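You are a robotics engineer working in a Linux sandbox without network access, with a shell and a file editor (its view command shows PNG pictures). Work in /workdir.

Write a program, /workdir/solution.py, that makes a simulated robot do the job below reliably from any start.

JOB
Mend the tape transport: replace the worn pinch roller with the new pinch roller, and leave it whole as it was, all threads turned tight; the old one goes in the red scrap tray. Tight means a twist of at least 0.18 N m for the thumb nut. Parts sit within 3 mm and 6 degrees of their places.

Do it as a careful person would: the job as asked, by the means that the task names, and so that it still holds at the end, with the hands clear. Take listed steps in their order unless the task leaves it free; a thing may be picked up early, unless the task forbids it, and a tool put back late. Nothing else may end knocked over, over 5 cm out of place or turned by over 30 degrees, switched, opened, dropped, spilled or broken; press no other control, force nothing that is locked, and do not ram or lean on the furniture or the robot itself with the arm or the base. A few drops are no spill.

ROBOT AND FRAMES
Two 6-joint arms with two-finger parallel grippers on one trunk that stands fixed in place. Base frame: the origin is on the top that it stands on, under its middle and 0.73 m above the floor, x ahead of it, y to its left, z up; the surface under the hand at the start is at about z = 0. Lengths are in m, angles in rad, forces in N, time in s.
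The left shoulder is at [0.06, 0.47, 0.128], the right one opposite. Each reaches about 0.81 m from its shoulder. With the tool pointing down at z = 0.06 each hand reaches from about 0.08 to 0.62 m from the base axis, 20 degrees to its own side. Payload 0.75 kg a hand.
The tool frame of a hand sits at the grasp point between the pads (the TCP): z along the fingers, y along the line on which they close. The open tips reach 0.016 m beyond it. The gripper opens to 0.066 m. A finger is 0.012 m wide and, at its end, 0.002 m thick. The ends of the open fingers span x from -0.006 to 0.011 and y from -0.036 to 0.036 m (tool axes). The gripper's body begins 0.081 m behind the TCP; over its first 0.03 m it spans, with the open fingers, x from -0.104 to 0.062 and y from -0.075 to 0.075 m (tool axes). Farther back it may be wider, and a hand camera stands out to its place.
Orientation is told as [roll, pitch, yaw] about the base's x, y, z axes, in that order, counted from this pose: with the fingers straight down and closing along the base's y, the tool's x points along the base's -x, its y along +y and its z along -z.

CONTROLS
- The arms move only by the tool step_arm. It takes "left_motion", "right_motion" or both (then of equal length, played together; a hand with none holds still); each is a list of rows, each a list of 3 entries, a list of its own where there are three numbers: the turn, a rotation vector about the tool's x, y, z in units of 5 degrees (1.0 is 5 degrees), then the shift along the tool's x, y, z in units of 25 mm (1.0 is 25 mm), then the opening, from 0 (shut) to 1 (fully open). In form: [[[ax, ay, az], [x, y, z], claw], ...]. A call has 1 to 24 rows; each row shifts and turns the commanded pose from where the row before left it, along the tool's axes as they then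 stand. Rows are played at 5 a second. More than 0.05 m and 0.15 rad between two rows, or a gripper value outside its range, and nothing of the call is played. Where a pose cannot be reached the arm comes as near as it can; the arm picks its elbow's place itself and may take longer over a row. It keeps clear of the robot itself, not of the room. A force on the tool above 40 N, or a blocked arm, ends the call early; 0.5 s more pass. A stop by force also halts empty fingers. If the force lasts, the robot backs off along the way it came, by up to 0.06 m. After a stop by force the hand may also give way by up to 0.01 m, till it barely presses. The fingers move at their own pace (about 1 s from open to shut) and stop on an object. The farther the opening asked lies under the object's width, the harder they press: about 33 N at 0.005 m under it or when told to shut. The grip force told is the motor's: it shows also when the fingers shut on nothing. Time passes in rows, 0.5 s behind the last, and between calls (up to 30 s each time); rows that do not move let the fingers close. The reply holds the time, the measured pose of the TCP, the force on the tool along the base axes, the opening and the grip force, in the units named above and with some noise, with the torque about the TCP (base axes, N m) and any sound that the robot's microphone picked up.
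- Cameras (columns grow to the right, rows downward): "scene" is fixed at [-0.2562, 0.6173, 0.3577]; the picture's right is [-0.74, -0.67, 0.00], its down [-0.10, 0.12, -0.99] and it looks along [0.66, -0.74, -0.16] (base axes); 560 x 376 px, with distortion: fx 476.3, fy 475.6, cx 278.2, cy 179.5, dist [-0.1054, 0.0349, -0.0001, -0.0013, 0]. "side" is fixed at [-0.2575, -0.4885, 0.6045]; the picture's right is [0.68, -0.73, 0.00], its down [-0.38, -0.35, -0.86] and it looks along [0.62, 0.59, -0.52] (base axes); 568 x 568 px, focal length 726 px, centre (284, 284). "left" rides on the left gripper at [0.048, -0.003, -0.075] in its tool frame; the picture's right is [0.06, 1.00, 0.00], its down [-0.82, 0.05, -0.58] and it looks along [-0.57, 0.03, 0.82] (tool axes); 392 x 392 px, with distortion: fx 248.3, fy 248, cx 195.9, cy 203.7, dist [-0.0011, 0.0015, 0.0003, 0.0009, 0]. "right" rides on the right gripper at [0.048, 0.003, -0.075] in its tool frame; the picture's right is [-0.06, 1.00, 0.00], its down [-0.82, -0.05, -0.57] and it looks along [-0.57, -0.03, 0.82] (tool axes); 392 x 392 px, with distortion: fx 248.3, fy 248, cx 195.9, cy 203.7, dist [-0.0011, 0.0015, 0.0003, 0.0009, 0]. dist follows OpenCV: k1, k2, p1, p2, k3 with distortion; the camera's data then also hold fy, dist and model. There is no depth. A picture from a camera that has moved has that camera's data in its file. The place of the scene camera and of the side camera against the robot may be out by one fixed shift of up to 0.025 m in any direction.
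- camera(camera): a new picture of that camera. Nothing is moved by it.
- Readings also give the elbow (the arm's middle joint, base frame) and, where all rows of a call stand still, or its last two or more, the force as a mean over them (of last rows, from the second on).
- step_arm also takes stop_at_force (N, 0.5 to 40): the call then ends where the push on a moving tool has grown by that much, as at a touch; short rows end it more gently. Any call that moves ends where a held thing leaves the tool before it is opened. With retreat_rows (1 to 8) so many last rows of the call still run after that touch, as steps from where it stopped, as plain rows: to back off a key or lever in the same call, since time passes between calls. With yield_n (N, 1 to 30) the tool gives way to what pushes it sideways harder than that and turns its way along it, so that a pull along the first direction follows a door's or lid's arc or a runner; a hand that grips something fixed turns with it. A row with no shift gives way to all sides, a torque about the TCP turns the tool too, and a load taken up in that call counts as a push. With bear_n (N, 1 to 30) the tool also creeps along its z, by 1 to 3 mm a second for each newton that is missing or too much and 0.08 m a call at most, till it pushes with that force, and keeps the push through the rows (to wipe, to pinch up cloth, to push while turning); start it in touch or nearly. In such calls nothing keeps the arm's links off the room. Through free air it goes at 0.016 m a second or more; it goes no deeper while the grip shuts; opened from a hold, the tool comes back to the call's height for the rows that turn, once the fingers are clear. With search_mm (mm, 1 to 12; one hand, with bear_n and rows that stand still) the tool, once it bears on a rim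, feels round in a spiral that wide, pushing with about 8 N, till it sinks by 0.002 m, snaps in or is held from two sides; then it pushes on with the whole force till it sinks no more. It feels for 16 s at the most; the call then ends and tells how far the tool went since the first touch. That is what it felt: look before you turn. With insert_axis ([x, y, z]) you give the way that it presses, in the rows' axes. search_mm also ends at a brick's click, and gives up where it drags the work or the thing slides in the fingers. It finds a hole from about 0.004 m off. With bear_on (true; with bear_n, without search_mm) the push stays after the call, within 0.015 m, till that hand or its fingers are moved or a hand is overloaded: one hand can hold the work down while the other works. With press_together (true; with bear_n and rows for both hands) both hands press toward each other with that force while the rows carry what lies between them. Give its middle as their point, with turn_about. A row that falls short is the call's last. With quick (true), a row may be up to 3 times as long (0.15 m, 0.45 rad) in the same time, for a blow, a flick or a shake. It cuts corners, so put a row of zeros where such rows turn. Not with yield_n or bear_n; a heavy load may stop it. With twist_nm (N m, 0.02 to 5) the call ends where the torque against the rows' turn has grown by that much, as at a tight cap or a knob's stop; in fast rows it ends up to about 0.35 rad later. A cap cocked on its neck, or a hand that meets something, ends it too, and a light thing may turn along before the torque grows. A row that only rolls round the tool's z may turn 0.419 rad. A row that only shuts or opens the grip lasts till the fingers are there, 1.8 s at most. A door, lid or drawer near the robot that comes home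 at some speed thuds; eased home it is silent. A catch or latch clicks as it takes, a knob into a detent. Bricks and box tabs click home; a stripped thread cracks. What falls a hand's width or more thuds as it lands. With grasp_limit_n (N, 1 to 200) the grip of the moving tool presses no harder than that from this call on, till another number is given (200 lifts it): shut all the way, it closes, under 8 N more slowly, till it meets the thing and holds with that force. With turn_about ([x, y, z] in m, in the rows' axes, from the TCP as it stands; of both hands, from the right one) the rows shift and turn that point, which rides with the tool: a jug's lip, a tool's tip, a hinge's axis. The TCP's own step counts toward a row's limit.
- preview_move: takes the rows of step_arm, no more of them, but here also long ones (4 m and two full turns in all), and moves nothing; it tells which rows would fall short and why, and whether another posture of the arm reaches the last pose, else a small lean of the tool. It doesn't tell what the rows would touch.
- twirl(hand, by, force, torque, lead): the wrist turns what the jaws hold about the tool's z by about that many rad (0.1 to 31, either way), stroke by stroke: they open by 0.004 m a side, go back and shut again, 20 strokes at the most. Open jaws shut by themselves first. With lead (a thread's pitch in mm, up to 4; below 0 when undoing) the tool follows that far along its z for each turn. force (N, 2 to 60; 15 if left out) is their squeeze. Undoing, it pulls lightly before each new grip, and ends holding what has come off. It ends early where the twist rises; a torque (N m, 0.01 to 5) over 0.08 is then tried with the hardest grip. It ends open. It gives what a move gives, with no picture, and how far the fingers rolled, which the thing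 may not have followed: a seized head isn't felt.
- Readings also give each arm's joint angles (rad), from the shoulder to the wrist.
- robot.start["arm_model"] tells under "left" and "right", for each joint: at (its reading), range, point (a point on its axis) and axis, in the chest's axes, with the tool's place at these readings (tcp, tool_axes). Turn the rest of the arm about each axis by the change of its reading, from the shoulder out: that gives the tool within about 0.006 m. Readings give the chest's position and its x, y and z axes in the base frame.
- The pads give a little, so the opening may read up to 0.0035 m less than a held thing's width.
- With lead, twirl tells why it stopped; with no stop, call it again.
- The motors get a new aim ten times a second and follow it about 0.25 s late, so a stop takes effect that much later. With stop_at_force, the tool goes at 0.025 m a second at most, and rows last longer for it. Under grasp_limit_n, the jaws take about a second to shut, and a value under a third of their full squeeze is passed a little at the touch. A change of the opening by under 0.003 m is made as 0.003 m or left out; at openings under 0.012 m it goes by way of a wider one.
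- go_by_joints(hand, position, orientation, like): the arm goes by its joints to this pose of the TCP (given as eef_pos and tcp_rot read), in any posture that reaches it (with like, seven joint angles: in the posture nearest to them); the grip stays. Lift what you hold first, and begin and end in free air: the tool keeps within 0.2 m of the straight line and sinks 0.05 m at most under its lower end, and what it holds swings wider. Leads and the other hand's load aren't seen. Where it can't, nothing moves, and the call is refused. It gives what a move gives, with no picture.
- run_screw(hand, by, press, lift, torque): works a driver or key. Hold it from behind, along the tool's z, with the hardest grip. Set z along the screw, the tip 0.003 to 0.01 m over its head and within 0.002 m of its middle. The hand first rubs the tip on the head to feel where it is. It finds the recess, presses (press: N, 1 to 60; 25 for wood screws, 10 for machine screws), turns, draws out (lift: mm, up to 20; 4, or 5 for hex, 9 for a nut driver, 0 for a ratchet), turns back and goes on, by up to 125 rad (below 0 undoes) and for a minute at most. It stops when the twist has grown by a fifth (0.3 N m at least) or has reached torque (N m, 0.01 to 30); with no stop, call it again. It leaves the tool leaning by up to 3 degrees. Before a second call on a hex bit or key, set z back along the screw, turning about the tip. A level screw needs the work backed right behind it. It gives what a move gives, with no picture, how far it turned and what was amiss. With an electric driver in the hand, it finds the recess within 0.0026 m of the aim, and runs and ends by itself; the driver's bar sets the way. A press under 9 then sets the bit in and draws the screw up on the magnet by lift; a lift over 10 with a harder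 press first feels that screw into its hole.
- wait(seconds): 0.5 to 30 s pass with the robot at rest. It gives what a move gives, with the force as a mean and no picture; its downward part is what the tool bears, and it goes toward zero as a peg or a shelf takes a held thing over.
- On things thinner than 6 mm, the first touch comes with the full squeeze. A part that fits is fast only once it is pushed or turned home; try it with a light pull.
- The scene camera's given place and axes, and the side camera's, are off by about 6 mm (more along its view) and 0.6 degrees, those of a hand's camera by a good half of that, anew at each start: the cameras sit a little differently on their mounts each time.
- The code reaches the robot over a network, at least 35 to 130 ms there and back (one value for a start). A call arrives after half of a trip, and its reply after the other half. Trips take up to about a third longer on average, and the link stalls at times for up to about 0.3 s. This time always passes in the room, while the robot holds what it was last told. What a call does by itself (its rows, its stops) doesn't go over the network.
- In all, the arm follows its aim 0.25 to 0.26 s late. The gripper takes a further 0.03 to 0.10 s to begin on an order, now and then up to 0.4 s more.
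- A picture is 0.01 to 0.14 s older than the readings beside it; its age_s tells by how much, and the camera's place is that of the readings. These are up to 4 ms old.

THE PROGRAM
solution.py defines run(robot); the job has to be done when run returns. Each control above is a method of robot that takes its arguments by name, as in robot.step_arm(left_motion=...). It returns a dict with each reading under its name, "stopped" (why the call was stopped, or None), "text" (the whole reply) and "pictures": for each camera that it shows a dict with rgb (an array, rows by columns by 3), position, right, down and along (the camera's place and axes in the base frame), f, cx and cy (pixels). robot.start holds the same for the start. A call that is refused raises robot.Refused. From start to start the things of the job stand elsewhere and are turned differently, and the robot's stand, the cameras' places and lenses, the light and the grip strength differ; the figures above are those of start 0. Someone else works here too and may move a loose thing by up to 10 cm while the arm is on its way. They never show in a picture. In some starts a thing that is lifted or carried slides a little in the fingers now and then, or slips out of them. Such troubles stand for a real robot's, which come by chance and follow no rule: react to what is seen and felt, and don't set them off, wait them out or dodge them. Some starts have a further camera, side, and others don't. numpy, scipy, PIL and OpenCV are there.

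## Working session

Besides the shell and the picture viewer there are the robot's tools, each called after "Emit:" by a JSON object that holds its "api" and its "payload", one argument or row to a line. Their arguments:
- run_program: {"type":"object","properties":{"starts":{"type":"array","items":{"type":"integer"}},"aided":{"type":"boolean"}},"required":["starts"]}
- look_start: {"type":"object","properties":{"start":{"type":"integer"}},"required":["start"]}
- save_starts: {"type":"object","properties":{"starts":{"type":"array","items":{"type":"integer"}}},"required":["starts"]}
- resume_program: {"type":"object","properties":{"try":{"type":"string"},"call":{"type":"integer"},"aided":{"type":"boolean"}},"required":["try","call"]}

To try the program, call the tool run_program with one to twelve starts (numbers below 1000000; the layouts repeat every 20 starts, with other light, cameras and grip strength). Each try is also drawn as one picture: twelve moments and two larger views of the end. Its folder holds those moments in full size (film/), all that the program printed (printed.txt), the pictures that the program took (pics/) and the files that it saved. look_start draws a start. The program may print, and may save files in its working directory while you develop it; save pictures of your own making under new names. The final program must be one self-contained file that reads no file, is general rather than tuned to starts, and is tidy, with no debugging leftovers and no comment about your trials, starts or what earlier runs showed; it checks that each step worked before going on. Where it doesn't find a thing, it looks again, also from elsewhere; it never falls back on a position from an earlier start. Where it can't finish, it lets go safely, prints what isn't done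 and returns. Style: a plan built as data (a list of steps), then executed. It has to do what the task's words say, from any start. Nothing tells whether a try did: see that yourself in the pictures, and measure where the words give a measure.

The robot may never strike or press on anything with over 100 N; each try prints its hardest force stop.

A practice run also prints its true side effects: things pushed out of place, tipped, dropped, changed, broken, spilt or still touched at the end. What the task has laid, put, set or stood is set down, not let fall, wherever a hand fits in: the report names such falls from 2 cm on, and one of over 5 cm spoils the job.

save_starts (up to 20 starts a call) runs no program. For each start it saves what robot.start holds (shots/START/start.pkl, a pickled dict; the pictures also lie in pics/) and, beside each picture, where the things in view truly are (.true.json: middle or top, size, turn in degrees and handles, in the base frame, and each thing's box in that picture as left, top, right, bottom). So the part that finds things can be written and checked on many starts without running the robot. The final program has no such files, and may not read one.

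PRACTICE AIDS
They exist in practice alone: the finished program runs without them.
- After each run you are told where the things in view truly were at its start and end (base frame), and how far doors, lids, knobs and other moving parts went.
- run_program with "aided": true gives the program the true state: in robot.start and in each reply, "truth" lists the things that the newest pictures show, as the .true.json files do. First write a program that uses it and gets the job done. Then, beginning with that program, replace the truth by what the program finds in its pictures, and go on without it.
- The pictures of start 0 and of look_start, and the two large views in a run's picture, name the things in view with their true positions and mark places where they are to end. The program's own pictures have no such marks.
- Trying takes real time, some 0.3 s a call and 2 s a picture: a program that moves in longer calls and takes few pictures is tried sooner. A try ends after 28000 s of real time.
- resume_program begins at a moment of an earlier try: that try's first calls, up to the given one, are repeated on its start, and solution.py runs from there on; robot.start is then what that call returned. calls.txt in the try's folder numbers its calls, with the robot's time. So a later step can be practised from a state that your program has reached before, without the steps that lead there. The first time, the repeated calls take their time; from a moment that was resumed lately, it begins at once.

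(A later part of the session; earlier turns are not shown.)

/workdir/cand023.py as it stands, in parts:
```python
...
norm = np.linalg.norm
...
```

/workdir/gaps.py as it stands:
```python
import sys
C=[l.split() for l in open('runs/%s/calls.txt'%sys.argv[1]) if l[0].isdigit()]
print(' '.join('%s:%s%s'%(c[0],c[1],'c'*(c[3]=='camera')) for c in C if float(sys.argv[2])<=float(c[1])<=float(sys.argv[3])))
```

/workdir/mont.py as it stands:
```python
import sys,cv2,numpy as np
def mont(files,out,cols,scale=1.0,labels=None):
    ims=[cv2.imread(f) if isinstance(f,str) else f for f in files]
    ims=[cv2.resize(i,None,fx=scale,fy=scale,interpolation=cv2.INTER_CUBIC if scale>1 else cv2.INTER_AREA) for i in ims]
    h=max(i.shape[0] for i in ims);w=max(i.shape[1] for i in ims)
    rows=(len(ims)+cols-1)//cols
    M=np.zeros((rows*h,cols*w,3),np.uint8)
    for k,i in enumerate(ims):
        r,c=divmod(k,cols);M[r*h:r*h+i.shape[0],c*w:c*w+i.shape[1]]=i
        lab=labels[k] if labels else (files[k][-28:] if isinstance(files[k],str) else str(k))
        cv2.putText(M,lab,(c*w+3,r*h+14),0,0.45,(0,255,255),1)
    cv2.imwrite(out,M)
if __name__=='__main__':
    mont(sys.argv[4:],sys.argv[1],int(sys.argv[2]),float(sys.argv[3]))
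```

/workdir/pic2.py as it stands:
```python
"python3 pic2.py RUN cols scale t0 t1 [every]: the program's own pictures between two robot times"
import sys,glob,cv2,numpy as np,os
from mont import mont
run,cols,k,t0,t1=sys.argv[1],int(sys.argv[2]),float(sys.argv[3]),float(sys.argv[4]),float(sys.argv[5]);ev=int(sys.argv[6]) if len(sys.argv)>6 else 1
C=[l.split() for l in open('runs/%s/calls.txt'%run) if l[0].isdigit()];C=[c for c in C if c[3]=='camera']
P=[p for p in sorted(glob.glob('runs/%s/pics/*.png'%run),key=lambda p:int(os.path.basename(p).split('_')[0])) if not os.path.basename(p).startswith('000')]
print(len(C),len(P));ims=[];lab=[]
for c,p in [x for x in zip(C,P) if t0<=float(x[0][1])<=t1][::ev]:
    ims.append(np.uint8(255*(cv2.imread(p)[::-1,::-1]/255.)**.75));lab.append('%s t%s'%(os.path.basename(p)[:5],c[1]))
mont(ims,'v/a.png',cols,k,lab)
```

Emit:
{"api": "run_program", "payload": {
  "starts": [124,125,126,127,128,129,130,131,136,138,139,142]
}}

```text
start 124: the program ran to its end; ended at 1209 s after 837 calls; force stops 1, the hardest at 40 N; side effects: none; picture: runs/023_start124/film.png
truly, at the start (base frame, m): tape guide middle [0.335, 0.172, 0.063], turned -90.0 degrees; tape guide middle [0.335, 0.008, 0.063], turned -90.0 degrees; new pinch roller middle [0.256, -0.208, 0.017], turned 140.0 degrees; roller cap middle [0.321, 0.062, 0.07], turned -90.0 degrees; head shield middle [0.335, 0.09, 0.088], turned -90.0 degrees; cover spacer middle [0.335, 0.008, 0.092], turned -90.0 degrees; head cover middle [0.335, 0.09, 0.105], turned -90.0 degrees; thumb nut middle [0.335, 0.172, 0.118], turned -90.0 degrees; thumb nut middle [0.335, 0.008, 0.118], turned -90.0 degrees; worn pinch roller middle [0.321, 0.062, 0.056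], turned -90.0 degrees; scrap top [0.43, -0.175, 0.013], turned -90.0 degrees; tape transport middle [0.335, 0.09, 0.066], turned -90.0 degrees; red scrap tray middle [0.43, -0.175, 0.02], turned -90.0 degrees; tape transport work board middle [0.335, 0.09, 0.005], turned -90.0 degrees; tape transport leaflet middle [0.605, 0.09, 0.133], turned -90.0 degrees; yellow choir t-shirt middle [0.28, -0.454, 0.033], its own corners (two of the hem, then the upper outer ends) [[0.214, -0.457, 0.002], [0.27, -0.459, 0.001], [0.308, -0.553, 0.001], [0.222, -0.376, 0.006]], the middle of its top edge [0.362, -0.46, 0.002], 20% lying open
truly, at the end (base frame, m): tape guide middle [0.333, 0.168, 0.063], turned -89.0 degrees; tape guide middle [0.335, 0.004, 0.063], turned -90.0 degrees; new pinch roller middle [0.308, 0.068, 0.055], turned 141.0 degrees; roller cap middle [0.32, 0.058, 0.07], turned -90.0 degrees; head shield middle [0.333, 0.086, 0.088], turned -89.0 degrees; cover spacer middle [0.335, 0.003, 0.092], turned -89.0 degrees; head cover middle [0.334, 0.086, 0.105], turned -89.0 degrees; thumb nut middle [0.333, 0.168, 0.118], turned -161.0 degrees; thumb nut middle [0.335, 0.004, 0.118], turned -176.0 degrees; worn pinch roller middle [0.434, -0.177, 0.021], turned -89.0 degrees; scrap top [0.431, -0.176, 0.013], turned -90.0 degrees; yellow choir t-shirt middle [0.28, -0.454, 0.033], its own corners (two of the hem, then the upper outer ends) [[0.214, -0.457, 0.002], [0.27, -0.459, 0.001], [0.308, -0.553, 0.001], [0.222, -0.376, 0.006]], the middle of its top edge [0.362, -0.46, 0.002], 20% lying open; red scrap tray middle [0.431, -0.176, 0.02], turned -90.0 degrees; tape transport middle [0.334, 0.086, 0.066], turned -89.0 degrees; tape transport work board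 middle [0.336, 0.089, 0.005], turned -90.0 degrees; orange record cloth middle [0.278, 0.613, 0.02], its own corners [[0.265, 0.605, 0.001], [0.205, 0.541, 0.006], [0.345, 0.55, 0.001], [0.32, 0.688, 0.001]], 29% lying open
The new pinch roller is in, the transport is whole and the worn roller lies in the scrap tray.

start 125: the program ran to its end; ended at 1177 s after 844 calls; force stops 0; side effects: none; picture: runs/023_start125/film.png
truly, at the start (base frame, m): tape guide middle [0.335, 0.272, 0.063], turned -90.0 degrees; tape guide middle [0.335, 0.108, 0.063], turned -90.0 degrees; new pinch roller middle [0.238, -0.05, 0.017], turned -107.0 degrees; roller cap middle [0.321, 0.162, 0.07], turned -90.0 degrees; head shield middle [0.335, 0.19, 0.088], turned -90.0 degrees; head cover middle [0.335, 0.19, 0.105], turned -90.0 degrees; thumb nut middle [0.335, 0.272, 0.118], turned -90.0 degrees; thumb nut middle [0.335, 0.108, 0.118], turned -90.0 degrees; worn pinch roller middle [0.321, 0.162, 0.056], turned -90.0 degrees; scrap top [0.348, -0.033, 0.013], turned -131.0 degrees; yellow choir t-shirt middle [0.28, -0.354, 0.033], its own corners (two of the hem, then the upper outer ends) [[0.214, -0.357, 0.002], [0.271, -0.359, 0.001], [0.308, -0.452, 0.001], [0.223, -0.276, 0.006]], the middle of its top edge [0.362, -0.36, 0.002], 20% lying open; tape transport middle [0.335, 0.19, 0.066], turned -90.0 degrees; plywood locker door middle [0.339, -0.835, 0.325], turned to 0.0 degrees (shut 0.0, open 85.0); tape transport work board middle [0.335, 0.19, 0.005], turned -90.0 degrees; tape transport leaflet middle [0.605, 0.19, 0.133], turned -90.0 degrees
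truly, at the end (base frame, m): tape guide middle [0.336, 0.272, 0.063], turned -90.0 degrees; tape guide middle [0.336, 0.108, 0.063], turned -90.0 degrees; new pinch roller middle [0.322, 0.162, 0.056], turned -107.0 degrees; roller cap middle [0.322, 0.162, 0.07], turned -99.0 degrees; head shield middle [0.336, 0.19, 0.088], turned -90.0 degrees; head cover middle [0.336, 0.19, 0.105], turned -90.0 degrees; thumb nut middle [0.336, 0.272, 0.118], turned -29.0 degrees; thumb nut middle [0.336, 0.108, 0.118], turned -74.0 degrees; worn pinch roller middle [0.351, -0.033, 0.021], turned -86.0 degrees; scrap top [0.349, -0.033, 0.013], turned -131.0 degrees; yellow choir t-shirt middle [0.28, -0.354, 0.033], its own corners (two of the hem, then the upper outer ends) [[0.214, -0.357, 0.002], [0.271, -0.359, 0.001], [0.308, -0.452, 0.001], [0.223, -0.276, 0.006]], the middle of its top edge [0.362, -0.36, 0.002], 20% lying open; tape transport middle [0.336, 0.19, 0.066], turned -90.0 degrees; tape transport work board middle [0.336, 0.19, 0.005], turned -90.0 degrees; red scrap tray middle [0.349, -0.033, 0.02], turned -131.0 degrees; tape transport leaflet middle [0.605, 0.19, 0.133], turned -90.0 degrees; orange record cloth middle [0.278, 0.713, 0.02], its own corners [[0.265, 0.705, 0.001], [0.205, 0.641, 0.006], [0.345, 0.65, 0.001], [0.32, 0.788, 0.001]], 29% lying open
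truly, parts that move: plywood locker door turns from 0 (shut) to 85 (open) degrees: 0 at the start, 0 to 0 on the way, 0 at the end
The new pinch roller is in, the transport is whole and the worn roller lies in the scrap tray.

start 126: the program ran to its end; ended at 1124 s after 814 calls; force stops 0; side effects: none; picture: runs/023_start126/film.png
truly, at the start (base frame, m): tape guide middle [0.335, 0.172, 0.063], turned -90.0 degrees; tape guide middle [0.335, 0.008, 0.063], turned -90.0 degrees; new pinch roller middle [0.274, -0.11, 0.017], turned -56.0 degrees; roller cap middle [0.321, 0.062, 0.07], turned -90.0 degrees; head shield middle [0.335, 0.09, 0.088], turned -90.0 degrees; cover spacer middle [0.335, 0.172, 0.092], turned -90.0 degrees; cover spacer middle [0.335, 0.008, 0.092], turned -90.0 degrees; head cover middle [0.335, 0.09, 0.105], turned -90.0 degrees; thumb nut middle [0.335, 0.172, 0.118], turned -90.0 degrees; thumb nut middle [0.335, 0.008, 0.118], turned -90.0 degrees; worn pinch roller middle [0.321, 0.062, 0.056], turned -90.0 degrees; scrap top [0.43, -0.175, 0.013], turned -90.0 degrees; tape transport middle [0.335, 0.09, 0.066], turned -90.0 degrees; tape transport work board middle [0.335, 0.09, 0.005], turned -90.0 degrees; red scrap tray middle [0.43, -0.175, 0.02], turned -90.0 degrees; tape transport leaflet middle [0.609, 0.122, 0.133], turned -90.0 degrees
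truly, at the end (base frame, m): tape guide middle [0.334, 0.171, 0.063], turned -91.0 degrees; tape guide middle [0.332, 0.007, 0.063], turned -91.0 degrees; new pinch roller middle [0.319, 0.061, 0.056], turned -56.0 degrees; roller cap middle [0.319, 0.061, 0.07], turned -91.0 degrees; head shield middle [0.334, 0.089, 0.088], turned -91.0 degrees; cover spacer middle [0.334, 0.171, 0.092], turned -121.0 degrees; cover spacer middle [0.332, 0.007, 0.092], turned -105.0 degrees; head cover middle [0.334, 0.088, 0.105], turned -91.0 degrees; thumb nut middle [0.334, 0.171, 0.118], turned -89.0 degrees; thumb nut middle [0.332, 0.007, 0.118], turned -89.0 degrees; worn pinch roller middle [0.43, -0.176, 0.021], turned -90.0 degrees; scrap top [0.43, -0.175, 0.013], turned -90.0 degrees; yellow choir t-shirt middle [0.28, -0.454, 0.033], its own corners (two of the hem, then the upper outer ends) [[0.214, -0.457, 0.002], [0.27, -0.459, 0.001], [0.308, -0.553, 0.001], [0.222, -0.376, 0.006]], the middle of its top edge [0.362, -0.46, 0.002], 20% lying open; red scrap tray middle [0.43, -0.175, 0.02], turned -90.0 degrees; tape transport middle [0.333, 0.089, 0.066], turned -91.0 degrees; tape transport work board middle [0.335, 0.09, 0.005], turned -90.0 degrees
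The new pinch roller is in, the transport is whole and the worn roller lies in the scrap tray.

start 127: the program ran to its end; ended at 1150 s after 819 calls; force stops 0; side effects: none; picture: runs/023_start127/film.png
truly, at the start (base frame, m): tape guide middle [0.335, 0.172, 0.063], turned -90.0 degrees; tape guide middle [0.335, 0.008, 0.063], turned -90.0 degrees; new pinch roller middle [0.166, -0.161, 0.014], turned 75.0 degrees; roller cap middle [0.321, 0.062, 0.07], turned -90.0 degrees; head shield middle [0.335, 0.09, 0.088], turned -90.0 degrees; cover spacer middle [0.335, 0.172, 0.092], turned -90.0 degrees; head cover middle [0.335, 0.09, 0.105], turned -90.0 degrees; thumb nut middle [0.335, 0.172, 0.118], turned -90.0 degrees; thumb nut middle [0.335, 0.008, 0.118], turned -90.0 degrees; worn pinch roller middle [0.321, 0.062, 0.056], turned -90.0 degrees; scrap top [0.314, -0.156, 0.013], turned -128.0 degrees; red scrap tray middle [0.314, -0.156, 0.02], turned -128.0 degrees; tape transport middle [0.335, 0.09, 0.066], turned -90.0 degrees; tape transport work board middle [0.335, 0.09, 0.005], turned -90.0 degrees; tape transport leaflet middle [0.605, 0.09, 0.133], turned -90.0 degrees; yellow choir t-shirt middle [0.28, -0.454, 0.033], its own corners (two of the hem, then the upper outer ends) [[0.214, -0.457, 0.002], [0.27, -0.459, 0.001], [0.308, -0.553, 0.001], [0.222, -0.376, 0.006]], the middle of its top edge [0.362, -0.46, 0.002], 20% lying open
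truly, at the end (base frame, m): tape guide middle [0.336, 0.171, 0.063], turned -91.0 degrees; tape guide middle [0.334, 0.007, 0.063], turned -91.0 degrees; new pinch roller middle [0.321, 0.06, 0.056], turned 75.0 degrees; roller cap middle [0.321, 0.061, 0.07], turned -71.0 degrees; head shield middle [0.335, 0.088, 0.088], turned -91.0 degrees; head cover middle [0.336, 0.089, 0.105], turned -91.0 degrees; thumb nut middle [0.336, 0.171, 0.118], turned -85.0 degrees; thumb nut middle [0.334, 0.007, 0.118], turned -91.0 degrees; worn pinch roller middle [0.317, -0.157, 0.021], turned -97.0 degrees; scrap top [0.315, -0.157, 0.013], turned -128.0 degrees; yellow choir t-shirt middle [0.28, -0.454, 0.033], its own corners (two of the hem, then the upper outer ends) [[0.214, -0.457, 0.002], [0.27, -0.459, 0.001], [0.308, -0.553, 0.001], [0.222, -0.376, 0.006]], the middle of its top edge [0.362, -0.46, 0.002], 20% lying open; red scrap tray middle [0.315, -0.157, 0.02], turned -128.0 degrees; tape transport middle [0.335, 0.089, 0.066], turned -91.0 degrees; tape transport work board middle [0.336, 0.089, 0.005], turned -90.0 degrees; orange record cloth middle [0.278, 0.613, 0.02], its own corners [[0.265, 0.605, 0.001], [0.205, 0.541, 0.006], [0.345, 0.55, 0.001], [0.32, 0.688, 0.001]], 29% lying open; tape transport leaflet middle [0.605, 0.09, 0.133], turned -90.0 degrees
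put_on cover: the cover is not where it was
The new pinch roller is in, the transport is whole and the worn roller lies in the scrap tray.

start 128: the program ran to its end; ended at 1076 s after 723 calls; force stops 0; side effects: none; picture: runs/023_start128/film.png
truly, at the start (base frame, m): tape guide middle [0.335, 0.222, 0.063], turned -90.0 degrees; tape guide middle [0.335, 0.058, 0.063], turned -90.0 degrees; new pinch roller middle [0.232, -0.111, 0.017], turned -5.0 degrees; roller cap middle [0.321, 0.112, 0.07], turned -90.0 degrees; head shield middle [0.335, 0.14, 0.088], turned -90.0 degrees; head cover middle [0.335, 0.14, 0.105], turned -90.0 degrees; thumb nut middle [0.335, 0.222, 0.118], turned -90.0 degrees; thumb nut middle [0.335, 0.058, 0.118], turned -90.0 degrees; worn pinch roller middle [0.321, 0.112, 0.056], turned -90.0 degrees; scrap top [0.43, -0.125, 0.013], turned -90.0 degrees; yellow choir t-shirt middle [0.28, -0.404, 0.033], its own corners (two of the hem, then the upper outer ends) [[0.214, -0.407, 0.002], [0.271, -0.409, 0.001], [0.308, -0.502, 0.001], [0.223, -0.326, 0.006]], the middle of its top edge [0.362, -0.41, 0.002], 20% lying open; tape transport middle [0.335, 0.14, 0.066], turned -90.0 degrees; tape transport work board middle [0.335, 0.14, 0.005], turned -90.0 degrees; tape transport leaflet middle [0.605, 0.14, 0.133], turned -90.0 degrees; plywood locker door middle [0.339, -0.885, 0.325], turned to 0.0 degrees (shut 0.0, open 85.0)
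truly, at the end (base frame, m): tape guide middle [0.336, 0.221, 0.063], turned -90.0 degrees; tape guide middle [0.335, 0.057, 0.063], turned -90.0 degrees; new pinch roller middle [0.321, 0.11, 0.056], turned -4.0 degrees; roller cap middle [0.321, 0.111, 0.07], turned -91.0 degrees; head shield middle [0.335, 0.14, 0.088], turned -90.0 degrees; head cover middle [0.335, 0.138, 0.105], turned -90.0 degrees; thumb nut middle [0.335, 0.221, 0.118], turned -88.0 degrees; thumb nut middle [0.335, 0.057, 0.118], turned -103.0 degrees; worn pinch roller middle [0.431, -0.128, 0.021], turned -90.0 degrees; scrap top [0.43, -0.126, 0.013], turned -90.0 degrees; yellow choir t-shirt middle [0.28, -0.404, 0.033], its own corners (two of the hem, then the upper outer ends) [[0.214, -0.407, 0.002], [0.271, -0.409, 0.001], [0.308, -0.502, 0.001], [0.223, -0.326, 0.006]], the middle of its top edge [0.362, -0.41, 0.002], 20% lying open; tape transport middle [0.335, 0.139, 0.066], turned -90.0 degrees; tape transport work board middle [0.335, 0.139, 0.005], turned -90.0 degrees; red scrap tray middle [0.43, -0.126, 0.02], turned -90.0 degrees; orange record cloth middle [0.278, 0.663, 0.02], its own corners [[0.265, 0.655, 0.001], [0.205, 0.591, 0.006], [0.345, 0.6, 0.001], [0.32, 0.738, 0.001]], 29% lying open; tape transport leaflet middle [0.605, 0.14, 0.133], turned -90.0 degrees
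truly, parts that move: plywood locker door turns from 0 (shut) to 85 (open) degrees: 0 at the start, 0 to 0 on the way, 0 at the end
The new pinch roller is in, the transport is whole and the worn roller lies in the scrap tray.

start 129: the program ran to its end; ended at 1097 s after 790 calls; force stops 0; side effects: none; picture: runs/023_start129/film.png
truly, at the start (base frame, m): tape guide middle [0.335, 0.172, 0.063], turned -90.0 degrees; tape guide middle [0.335, 0.008, 0.063], turned -90.0 degrees; new pinch roller middle [0.244, -0.146, 0.017], turned 69.0 degrees; roller cap middle [0.321, 0.062, 0.07], turned -90.0 degrees; head shield middle [0.335, 0.09, 0.088], turned -90.0 degrees; head cover middle [0.335, 0.09, 0.105], turned -90.0 degrees; thumb nut middle [0.335, 0.172, 0.118], turned -90.0 degrees; thumb nut middle [0.335, 0.008, 0.118], turned -90.0 degrees; worn pinch roller middle [0.321, 0.062, 0.056], turned -90.0 degrees; scrap top [0.43, -0.175, 0.013], turned -90.0 degrees; tape transport middle [0.335, 0.09, 0.066], turned -90.0 degrees; tape transport work board middle [0.335, 0.09, 0.005], turned -90.0 degrees; red scrap tray middle [0.43, -0.175, 0.02], turned -90.0 degrees; tape transport leaflet middle [0.605, 0.09, 0.133], turned -90.0 degrees
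truly, at the end (base frame, m): tape guide middle [0.33, 0.174, 0.063], turned -91.0 degrees; tape guide middle [0.327, 0.01, 0.063], turned -91.0 degrees; new pinch roller middle [0.314, 0.064, 0.056], turned 71.0 degrees; roller cap middle [0.314, 0.065, 0.07], turned -97.0 degrees; head shield middle [0.329, 0.093, 0.088], turned -91.0 degrees; head cover middle [0.328, 0.092, 0.105], turned -91.0 degrees; thumb nut middle [0.33, 0.174, 0.118], turned -117.0 degrees; thumb nut middle [0.327, 0.01, 0.118], turned -104.0 degrees; worn pinch roller middle [0.431, -0.176, 0.021], turned -100.0 degrees; scrap top [0.429, -0.174, 0.013], turned -90.0 degrees; yellow choir t-shirt middle [0.28, -0.454, 0.033], its own corners (two of the hem, then the upper outer ends) [[0.214, -0.457, 0.002], [0.27, -0.459, 0.001], [0.308, -0.553, 0.001], [0.222, -0.376, 0.006]], the middle of its top edge [0.362, -0.46, 0.002], 20% lying open; red scrap tray middle [0.429, -0.174, 0.02], turned -90.0 degrees; tape transport middle [0.328, 0.092, 0.066], turned -91.0 degrees; tape transport work board middle [0.334, 0.091, 0.005], turned -90.0 degrees; orange record cloth middle [0.278, 0.613, 0.02], its own corners [[0.265, 0.605, 0.001], [0.205, 0.541, 0.006], [0.345, 0.55, 0.001], [0.32, 0.688, 0.001]], 29% lying open; tape transport leaflet middle [0.605, 0.09, 0.133], turned -90.0 degrees
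The new pinch roller is in, the transport is whole and the worn roller lies in the scrap tray.

start 130: the program ran to its end; ended at 1164 s after 836 calls; force stops 0; side effects: none; picture: runs/023_start130/film.png
truly, at the start (base frame, m): tape guide middle [0.335, 0.172, 0.063], turned -90.0 degrees; tape guide middle [0.335, 0.008, 0.063], turned -90.0 degrees; new pinch roller middle [0.202, -0.108, 0.017], turned 99.0 degrees; roller cap middle [0.321, 0.062, 0.07], turned -90.0 degrees; head shield middle [0.335, 0.09, 0.088], turned -90.0 degrees; cover spacer middle [0.335, 0.008, 0.092], turned -90.0 degrees; head cover middle [0.335, 0.09, 0.105], turned -90.0 degrees; thumb nut middle [0.335, 0.172, 0.118], turned -90.0 degrees; thumb nut middle [0.335, 0.008, 0.118], turned -90.0 degrees; worn pinch roller middle [0.321, 0.062, 0.056], turned -90.0 degrees; scrap top [0.43, -0.175, 0.013], turned -90.0 degrees; tape transport middle [0.335, 0.09, 0.066], turned -90.0 degrees; tape transport work board middle [0.335, 0.09, 0.005], turned -90.0 degrees; red scrap tray middle [0.43, -0.175, 0.02], turned -90.0 degrees; tape transport leaflet middle [0.605, 0.09, 0.133], turned -90.0 degrees; yellow choir t-shirt middle [0.28, -0.454, 0.033], its own corners (two of the hem, then the upper outer ends) [[0.214, -0.457, 0.002], [0.27, -0.459, 0.001], [0.308, -0.553, 0.001], [0.222, -0.376, 0.006]], the middle of its top edge [0.362, -0.46, 0.002], 20% lying open
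truly, at the end (base frame, m): tape guide middle [0.332, 0.176, 0.063], turned -90.0 degrees; tape guide middle [0.331, 0.012, 0.063], turned -90.0 degrees; new pinch roller middle [0.318, 0.065, 0.056], turned 100.0 degrees; roller cap middle [0.317, 0.066, 0.07], turned -92.0 degrees; head shield middle [0.331, 0.093, 0.088], turned -91.0 degrees; cover spacer middle [0.331, 0.011, 0.092], turned -90.0 degrees; head cover middle [0.332, 0.094, 0.105], turned -90.0 degrees; thumb nut middle [0.332, 0.176, 0.118], turned -106.0 degrees; thumb nut middle [0.331, 0.012, 0.118], turned -91.0 degrees; worn pinch roller middle [0.432, -0.177, 0.021], turned -90.0 degrees; scrap top [0.43, -0.176, 0.013], turned -90.0 degrees; yellow choir t-shirt middle [0.28, -0.454, 0.033], its own corners (two of the hem, then the upper outer ends) [[0.214, -0.457, 0.002], [0.27, -0.459, 0.001], [0.308, -0.553, 0.001], [0.222, -0.376, 0.006]], the middle of its top edge [0.362, -0.46, 0.002], 20% lying open; tape transport middle [0.332, 0.094, 0.066], turned -90.0 degrees; red scrap tray middle [0.43, -0.176, 0.02], turned -90.0 degrees; tape transport work board middle [0.336, 0.089, 0.005], turned -90.0 degrees; orange record cloth middle [0.278, 0.613, 0.02], its own corners [[0.265, 0.605, 0.001], [0.205, 0.541, 0.006], [0.345, 0.55, 0.001], [0.32, 0.688, 0.001]], 29% lying open
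The new pinch roller is in, the transport is whole and the worn roller lies in the scrap tray.

start 131: the program ran to its end; ended at 1113 s after 829 calls; force stops 0; side effects: none; picture: runs/023_start131/film.png
truly, at the start (base frame, m): tape guide middle [0.335, 0.272, 0.063], turned -90.0 degrees; tape guide middle [0.335, 0.108, 0.063], turned -90.0 degrees; new pinch roller middle [0.138, -0.001, 0.008], turned 106.0 degrees; roller cap middle [0.321, 0.162, 0.07], turned -90.0 degrees; head shield middle [0.335, 0.19, 0.088], turned -90.0 degrees; head cover middle [0.335, 0.19, 0.105], turned -90.0 degrees; thumb nut middle [0.335, 0.272, 0.118], turned -90.0 degrees; thumb nut middle [0.335, 0.108, 0.118], turned -90.0 degrees; worn pinch roller middle [0.321, 0.162, 0.056], turned -90.0 degrees; scrap top [0.43, -0.075, 0.013], turned -90.0 degrees; yellow choir t-shirt middle [0.28, -0.354, 0.033], its own corners (two of the hem, then the upper outer ends) [[0.214, -0.357, 0.002], [0.271, -0.359, 0.001], [0.308, -0.452, 0.001], [0.223, -0.276, 0.006]], the middle of its top edge [0.362, -0.36, 0.002], 20% lying open; tape transport middle [0.335, 0.19, 0.066], turned -90.0 degrees; plywood locker door middle [0.339, -0.835, 0.325], turned to 0.0 degrees (shut 0.0, open 85.0); tape transport work board middle [0.335, 0.19, 0.005], turned -90.0 degrees
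truly, at the end (base frame, m): tape guide middle [0.335, 0.272, 0.063], turned -90.0 degrees; tape guide middle [0.334, 0.108, 0.063], turned -90.0 degrees; new pinch roller middle [0.321, 0.162, 0.056], turned 105.0 degrees; roller cap middle [0.321, 0.162, 0.07], turned -91.0 degrees; head shield middle [0.335, 0.19, 0.088], turned -90.0 degrees; head cover middle [0.335, 0.191, 0.105], turned -90.0 degrees; thumb nut middle [0.335, 0.272, 0.118], turned -114.0 degrees; thumb nut middle [0.334, 0.108, 0.118], turned -89.0 degrees; worn pinch roller middle [0.43, -0.076, 0.021], turned -90.0 degrees; scrap top [0.43, -0.075, 0.013], turned -90.0 degrees; yellow choir t-shirt middle [0.28, -0.354, 0.033], its own corners (two of the hem, then the upper outer ends) [[0.214, -0.357, 0.002], [0.271, -0.359, 0.001], [0.308, -0.452, 0.001], [0.223, -0.276, 0.006]], the middle of its top edge [0.362, -0.36, 0.002], 20% lying open; tape transport middle [0.335, 0.19, 0.066], turned -90.0 degrees; tape transport work board middle [0.335, 0.19, 0.005], turned -90.0 degrees; red scrap tray middle [0.43, -0.075, 0.02], turned -90.0 degrees; tape transport leaflet middle [0.605, 0.19, 0.133], turned -90.0 degrees; orange record cloth middle [0.278, 0.713, 0.02], its own corners [[0.265, 0.705, 0.001], [0.205, 0.641, 0.006], [0.345, 0.65, 0.001], [0.32, 0.788, 0.001]], 29% lying open
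truly, parts that move: plywood locker door turns from 0 (shut) to 85 (open) degrees: 0 at the start, 0 to 0 on the way, 0 at the end
The new pinch roller is in, the transport is whole and the worn roller lies in the scrap tray.

start 136: the program ran to its end; ended at 1120 s after 804 calls; force stops 0; side effects: none; picture: runs/023_start136/film.png
truly, at the start (base frame, m): tape guide middle [0.335, 0.172, 0.063], turned -90.0 degrees; tape guide middle [0.335, 0.008, 0.063], turned -90.0 degrees; new pinch roller middle [0.211, -0.123, 0.017], turned -77.0 degrees; roller cap middle [0.321, 0.062, 0.07], turned -90.0 degrees; head shield middle [0.335, 0.09, 0.088], turned -90.0 degrees; cover spacer middle [0.335, 0.008, 0.092], turned -90.0 degrees; head cover middle [0.335, 0.09, 0.105], turned -90.0 degrees; thumb nut middle [0.335, 0.172, 0.118], turned -90.0 degrees; thumb nut middle [0.335, 0.008, 0.118], turned -90.0 degrees; worn pinch roller middle [0.321, 0.062, 0.056], turned -90.0 degrees; scrap top [0.352, -0.13, 0.013], turned 31.0 degrees; tape transport middle [0.335, 0.09, 0.066], turned -90.0 degrees; red scrap tray middle [0.352, -0.13, 0.02], turned 31.0 degrees; tape transport work board middle [0.335, 0.09, 0.005], turned -90.0 degrees; tape transport leaflet middle [0.605, 0.09, 0.133], turned -90.0 degrees; yellow choir t-shirt middle [0.28, -0.454, 0.033], its own corners (two of the hem, then the upper outer ends) [[0.214, -0.457, 0.002], [0.27, -0.459, 0.001], [0.308, -0.553, 0.001], [0.222, -0.376, 0.006]], the middle of its top edge [0.362, -0.46, 0.002], 20% lying open
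truly, at the end (base frame, m): tape guide middle [0.336, 0.171, 0.063], turned -90.0 degrees; tape guide middle [0.335, 0.007, 0.063], turned -90.0 degrees; new pinch roller middle [0.321, 0.061, 0.056], turned -76.0 degrees; roller cap middle [0.321, 0.061, 0.07], turned -89.0 degrees; head shield middle [0.336, 0.09, 0.088], turned -90.0 degrees; cover spacer middle [0.335, 0.007, 0.092], turned -115.0 degrees; head cover middle [0.335, 0.088, 0.105], turned -90.0 degrees; thumb nut middle [0.336, 0.171, 0.118], turned -105.0 degrees; thumb nut middle [0.335, 0.007, 0.118], turned -176.0 degrees; worn pinch roller middle [0.354, -0.131, 0.021], turned -90.0 degrees; scrap top [0.352, -0.131, 0.013], turned 31.0 degrees; yellow choir t-shirt middle [0.28, -0.454, 0.033], its own corners (two of the hem, then the upper outer ends) [[0.214, -0.457, 0.002], [0.27, -0.459, 0.001], [0.308, -0.553, 0.001], [0.222, -0.376, 0.006]], the middle of its top edge [0.362, -0.46, 0.002], 20% lying open; red scrap tray middle [0.352, -0.131, 0.02], turned 31.0 degrees; tape transport middle [0.335, 0.089, 0.066], turned -90.0 degrees; tape transport work board middle [0.335, 0.089, 0.005], turned -90.0 degrees; orange record cloth middle [0.278, 0.613, 0.02], its own corners [[0.265, 0.605, 0.001], [0.205, 0.541, 0.006], [0.345, 0.55, 0.001], [0.32, 0.688, 0.001]], 29% lying open
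The new pinch roller is in, the transport is whole and the worn roller lies in the scrap tray.

start 138: the program ran to its end; ended at 1117 s after 826 calls; force stops 1, the hardest at 40 N; side effects: none; picture: runs/023_start138/film.png
truly, at the start (base frame, m): tape guide middle [0.335, 0.122, 0.063], turned -90.0 degrees; tape guide middle [0.335, -0.042, 0.063], turned -90.0 degrees; new pinch roller middle [0.166, -0.184, 0.014], turned -12.0 degrees; roller cap middle [0.321, 0.012, 0.07], turned -90.0 degrees; head shield middle [0.335, 0.04, 0.088], turned -90.0 degrees; head cover middle [0.335, 0.04, 0.105], turned -90.0 degrees; thumb nut middle [0.335, 0.122, 0.118], turned -90.0 degrees; thumb nut middle [0.335, -0.042, 0.118], turned -90.0 degrees; worn pinch roller middle [0.321, 0.012, 0.056], turned -90.0 degrees; scrap top [0.293, -0.203, 0.013], turned -1.0 degrees; red scrap tray middle [0.293, -0.203, 0.02], turned -1.0 degrees; tape transport middle [0.335, 0.04, 0.066], turned -90.0 degrees; tape transport work board middle [0.335, 0.04, 0.005], turned -90.0 degrees; tape transport leaflet middle [0.605, 0.04, 0.133], turned -90.0 degrees; yellow choir t-shirt middle [0.28, -0.504, 0.033], its own corners (two of the hem, then the upper outer ends) [[0.214, -0.507, 0.002], [0.27, -0.509, 0.001], [0.308, -0.603, 0.001], [0.222, -0.426, 0.006]], the middle of its top edge [0.362, -0.51, 0.002], 20% lying open
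truly, at the end (base frame, m): tape guide middle [0.335, 0.123, 0.063], turned -91.0 degrees; tape guide middle [0.333, -0.041, 0.063], turned -91.0 degrees; new pinch roller middle [0.319, 0.012, 0.056], turned -13.0 degrees; roller cap middle [0.32, 0.013, 0.07], turned -92.0 degrees; head shield middle [0.334, 0.04, 0.088], turned -91.0 degrees; head cover middle [0.335, 0.041, 0.105], turned -91.0 degrees; thumb nut middle [0.335, 0.123, 0.118], turned -106.0 degrees; thumb nut middle [0.333, -0.041, 0.118], turned 154.0 degrees; worn pinch roller middle [0.295, -0.206, 0.021], turned -90.0 degrees; scrap top [0.293, -0.207, 0.013], turned -1.0 degrees; red scrap tray middle [0.293, -0.207, 0.02], turned -1.0 degrees; yellow choir t-shirt middle [0.28, -0.504, 0.033], its own corners (two of the hem, then the upper outer ends) [[0.214, -0.507, 0.002], [0.27, -0.509, 0.001], [0.308, -0.603, 0.001], [0.222, -0.426, 0.006]], the middle of its top edge [0.362, -0.51, 0.002], 20% lying open; orange record cloth middle [0.278, 0.563, 0.02], its own corners [[0.265, 0.555, 0.001], [0.205, 0.491, 0.006], [0.345, 0.5, 0.001], [0.32, 0.638, 0.001]], 29% lying open; tape transport middle [0.334, 0.041, 0.066], turned -91.0 degrees; tape transport work board middle [0.335, 0.04, 0.005], turned -90.0 degrees
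The new pinch roller is in, the transport is whole and the worn roller lies in the scrap tray.

start 139: the program ran to its end; ended at 1048 s after 767 calls; force stops 0; side effects: none; picture: runs/023_start139/film.png
truly, at the start (base frame, m): tape guide middle [0.335, 0.172, 0.063], turned -90.0 degrees; tape guide middle [0.335, 0.008, 0.063], turned -90.0 degrees; new pinch roller middle [0.117, -0.1, 0.008], turned -142.0 degrees; roller cap middle [0.321, 0.062, 0.07], turned -90.0 degrees; head shield middle [0.335, 0.09, 0.088], turned -90.0 degrees; cover spacer middle [0.335, 0.172, 0.092], turned -90.0 degrees; head cover middle [0.335, 0.09, 0.105], turned -90.0 degrees; thumb nut middle [0.335, 0.172, 0.118], turned -90.0 degrees; thumb nut middle [0.335, 0.008, 0.118], turned -90.0 degrees; worn pinch roller middle [0.321, 0.062, 0.056], turned -90.0 degrees; scrap top [0.43, -0.175, 0.013], turned -90.0 degrees; tape transport middle [0.335, 0.09, 0.066], turned -90.0 degrees; tape transport work board middle [0.335, 0.09, 0.005], turned -90.0 degrees; red scrap tray middle [0.43, -0.175, 0.02], turned -90.0 degrees; tape transport leaflet middle [0.606, 0.094, 0.133], turned -90.0 degrees; yellow choir t-shirt middle [0.28, -0.454, 0.033], its own corners (two of the hem, then the upper outer ends) [[0.214, -0.457, 0.002], [0.271, -0.459, 0.001], [0.308, -0.552, 0.001], [0.223, -0.376, 0.006]], the middle of its top edge [0.362, -0.46, 0.002], 20% lying open
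truly, at the end (base frame, m): tape guide middle [0.335, 0.172, 0.063], turned -90.0 degrees; tape guide middle [0.335, 0.008, 0.063], turned -90.0 degrees; new pinch roller middle [0.321, 0.062, 0.056], turned -143.0 degrees; roller cap middle [0.321, 0.062, 0.07], turned -91.0 degrees; head shield middle [0.336, 0.089, 0.088], turned -90.0 degrees; cover spacer middle [0.335, 0.172, 0.092], turned -90.0 degrees; head cover middle [0.335, 0.089, 0.105], turned -90.0 degrees; thumb nut middle [0.335, 0.172, 0.118], turned -130.0 degrees; thumb nut middle [0.335, 0.008, 0.118], turned -91.0 degrees; worn pinch roller middle [0.433, -0.176, 0.021], turned -90.0 degrees; scrap top [0.43, -0.175, 0.013], turned -90.0 degrees; yellow choir t-shirt middle [0.28, -0.454, 0.033], its own corners (two of the hem, then the upper outer ends) [[0.214, -0.457, 0.002], [0.271, -0.459, 0.001], [0.308, -0.552, 0.001], [0.223, -0.376, 0.006]], the middle of its top edge [0.362, -0.46, 0.002], 20% lying open; red scrap tray middle [0.43, -0.175, 0.02], turned -90.0 degrees; tape transport middle [0.335, 0.09, 0.066], turned -90.0 degrees; tape transport work board middle [0.335, 0.09, 0.005], turned -90.0 degrees; orange record cloth middle [0.278, 0.613, 0.02], its own corners [[0.265, 0.605, 0.001], [0.205, 0.541, 0.006], [0.345, 0.55, 0.001], [0.32, 0.688, 0.001]], 29% lying open
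The new pinch roller is in, the transport is whole and the worn roller lies in the scrap tray.

start 142: the program ran to its end; ended at 1220 s after 906 calls; force stops 0; side effects: none; picture: runs/023_start142/film.png
truly, at the start (base frame, m): tape guide middle [0.335, 0.122, 0.063], turned -90.0 degrees; tape guide middle [0.335, -0.042, 0.063], turned -90.0 degrees; new pinch roller middle [0.259, -0.247, 0.017], turned -58.0 degrees; roller cap middle [0.321, 0.012, 0.07], turned -90.0 degrees; head shield middle [0.335, 0.04, 0.088], turned -90.0 degrees; cover spacer middle [0.335, 0.122, 0.092], turned -90.0 degrees; cover spacer middle [0.335, -0.042, 0.092], turned -90.0 degrees; head cover middle [0.335, 0.04, 0.105], turned -90.0 degrees; thumb nut middle [0.335, 0.122, 0.118], turned -90.0 degrees; thumb nut middle [0.335, -0.042, 0.118], turned -90.0 degrees; worn pinch roller middle [0.321, 0.012, 0.056], turned -90.0 degrees; scrap top [0.43, -0.225, 0.013], turned -90.0 degrees; tape transport middle [0.335, 0.04, 0.066], turned -90.0 degrees; tape transport work board middle [0.335, 0.04, 0.005], turned -90.0 degrees; red scrap tray middle [0.43, -0.225, 0.02], turned -90.0 degrees; tape transport leaflet middle [0.605, 0.04, 0.133], turned -90.0 degrees
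truly, at the end (base frame, m): tape guide middle [0.334, 0.123, 0.063], turned -90.0 degrees; tape guide middle [0.335, -0.041, 0.063], turned -90.0 degrees; new pinch roller middle [0.321, 0.013, 0.056], turned -57.0 degrees; roller cap middle [0.321, 0.013, 0.07], turned -88.0 degrees; head shield middle [0.335, 0.04, 0.088], turned -90.0 degrees; cover spacer middle [0.334, 0.123, 0.092], turned -97.0 degrees; cover spacer middle [0.335, -0.04, 0.092], turned -91.0 degrees; head cover middle [0.335, 0.04, 0.105], turned -90.0 degrees; thumb nut middle [0.334, 0.123, 0.118], turned -88.0 degrees; thumb nut middle [0.335, -0.041, 0.118], turned 132.0 degrees; worn pinch roller middle [0.43, -0.226, 0.021], turned -90.0 degrees; scrap top [0.43, -0.225, 0.013], turned -90.0 degrees; yellow choir t-shirt middle [0.28, -0.504, 0.033], its own corners (two of the hem, then the upper outer ends) [[0.214, -0.507, 0.002], [0.27, -0.509, 0.001], [0.308, -0.603, 0.001], [0.222, -0.426, 0.006]], the middle of its top edge [0.362, -0.51, 0.002], 20% lying open; red scrap tray middle [0.43, -0.225, 0.02], turned -90.0 degrees; orange record cloth middle [0.278, 0.563, 0.02], its own corners [[0.265, 0.555, 0.001], [0.205, 0.491, 0.006], [0.345, 0.5, 0.001], [0.32, 0.638, 0.001]], 29% lying open; tape transport middle [0.335, 0.041, 0.066], turned -90.0 degrees
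The new pinch roller is in, the transport is whole and the worn roller lies in the scrap tray.
```

```bash
cd /workdir; python3 - <<'EOF'
import numpy as np
R={124:((334,86,-89),(308,68),(320,58),(333,86),(334,86),(333,168),(335,4)),
125:((336,190,-90),(322,162),(322,162),(336,190),(336,190),(336,272),(336,108)),
126:((333,89,-91),(319,61),(319,61),(334,89),(334,88),(334,171),(332,7)),
127:((335,89,-91),(321,60),(321,61),(335,88),(336,89),(336,171),(334,7)),
128:((335,139,-90),(321,110),(321,111),(335,140),(335,138),(335,221),(335,57)),
129:((328,92,-91),(314,64),(314,65),(329,93),(328,92),(330,174),(327,10)),
130:((332,94,-90),(318,65),(317,66),(331,93),(332,94),(332,176),(331,12)),
131:((335,190,-90),(321,162),(321,162),(335,190),(335,191),(335,272),(334,108)),
136:((335,89,-90),(321,61),(321,61),(336,90),(335,88),(336,171),(335,7)),
138:((334,41,-91),(319,12),(320,13),(334,40),(335,41),(335,123),(333,-41)),
139:((335,90,-90),(321,62),(321,62),(336,89),(335,89),(335,172),(335,8)),
142:((335,41,-90),(321,13),(321,13),(335,40),(335,40),(334,123),(335,-41))}
S=[(-14,-28),(-14,-28),(0,0),(0,0),(0,82),(0,-82)]
for s,(d,*P) in R.items():
    a=np.radians(d[2]+90);M=np.array([[np.cos(a),-np.sin(a)],[np.sin(a),np.cos(a)]])
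    print(s,'max off seat %.1f mm'%max(np.linalg.norm(np.array(p)-d[:2]-M@q) for p,q in zip(P,S)))
EOF
python3 pic2.py 023_start124 8 0.5 470 690 1; python3 gaps.py 023_start124 470 690
```

```text
124 max off seat 16.2 mm
125 max off seat 0.0 mm
126 max off seat 1.4 mm
127 max off seat 1.3 mm
128 max off seat 1.0 mm
129 max off seat 1.4 mm
130 max off seat 1.4 mm
131 max off seat 1.0 mm
136 max off seat 1.4 mm
138 max off seat 1.4 mm
139 max off seat 1.4 mm
142 max off seat 1.0 mm
181 181
286:471.2 287:471.4c 288:477.1 289:478.2 290:480.9 291:481.0c 292:482.4 293:482.6c 294:484.5 295:484.6c 296:485.5 297:486.4 298:487.6 299:489.9 300:490.0c 301:493.9 302:494.0c 303:495.8 304:497.3 305:499.0 306:499.1c 307:503.3 308:508.8 309:511.6 310:511.8c 311:513.3 312:513.4c 313:515.0 314:516.0 315:518.0 316:518.2c 317:519.1 318:520.0 319:520.8 320:521.8 321:522.7 322:523.5 323:524.4 324:525.5 325:527.8 326:527.9c 327:533.6 328:534.9 329:535.0c 330:537.0 331:537.1c 332:538.1 333:539.0 334:539.8 335:540.7 336:541.7 337:542.6 338:543.4 339:544.3 340:545.1 341:546.0 342:546.8 343:547.0c 344:547.9 345:548.8 346:551.0 347:551.2c 348:552.8 349:552.9c 350:555.1 351:555.3c 352:556.2 353:557.1 354:557.9 355:558.8 356:560.8 357:561.0c 358:563.2 359:563.3c 360:564.9 361:566.5 362:566.7c 363:571.5 364:571.7c 365:573.2 366:573.4c 367:574.3 368:575.2 369:576.0 370:577.9 371:578.0c 372:579.2 373:581.7 374:581.8c 375:587.0 376:587.2c 377:589.1 378:589.3c 379:590.5 380:591.3 381:592.2 382:593.0 383:593.9 384:594.8 385:595.8 386:596.7 387:597.5 388:599.4 389:599.5c 390:600.9 391:602.6 392:602.7c 393:604.2 394:604.3c 395:605.7 396:606.5 397:607.5 398:608.3 399:608.5c 400:611.0 401:612.3 402:613.4 403:615.4 404:620.6 405:626.1 406:627.1 407:627.3c 408:628.8 409:629.0c 410:630.0 411:630.8 412:632.7 413:632.9c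 414:633.8 415:634.7 416:635.5 417:636.4 418:637.4 419:638.3 420:639.5 421:641.8 422:641.9c 423:647.4 424:647.5c 425:650.2 426:650.4c 427:652.3 428:654.8 429:656.3 430:658.0 431:658.1c 432:662.1 433:665.2 434:665.4c 435:669.8 436:670.0c 437:671.1 438:671.3c 439:672.4 440:672.5c 441:678.7 442:678.8c 443:680.6 444:681.5 445:682.8 446:682.9c 447:683.8 448:684.6 449:685.5 450:686.5 451:687.3 452:688.2 453:689.6
```

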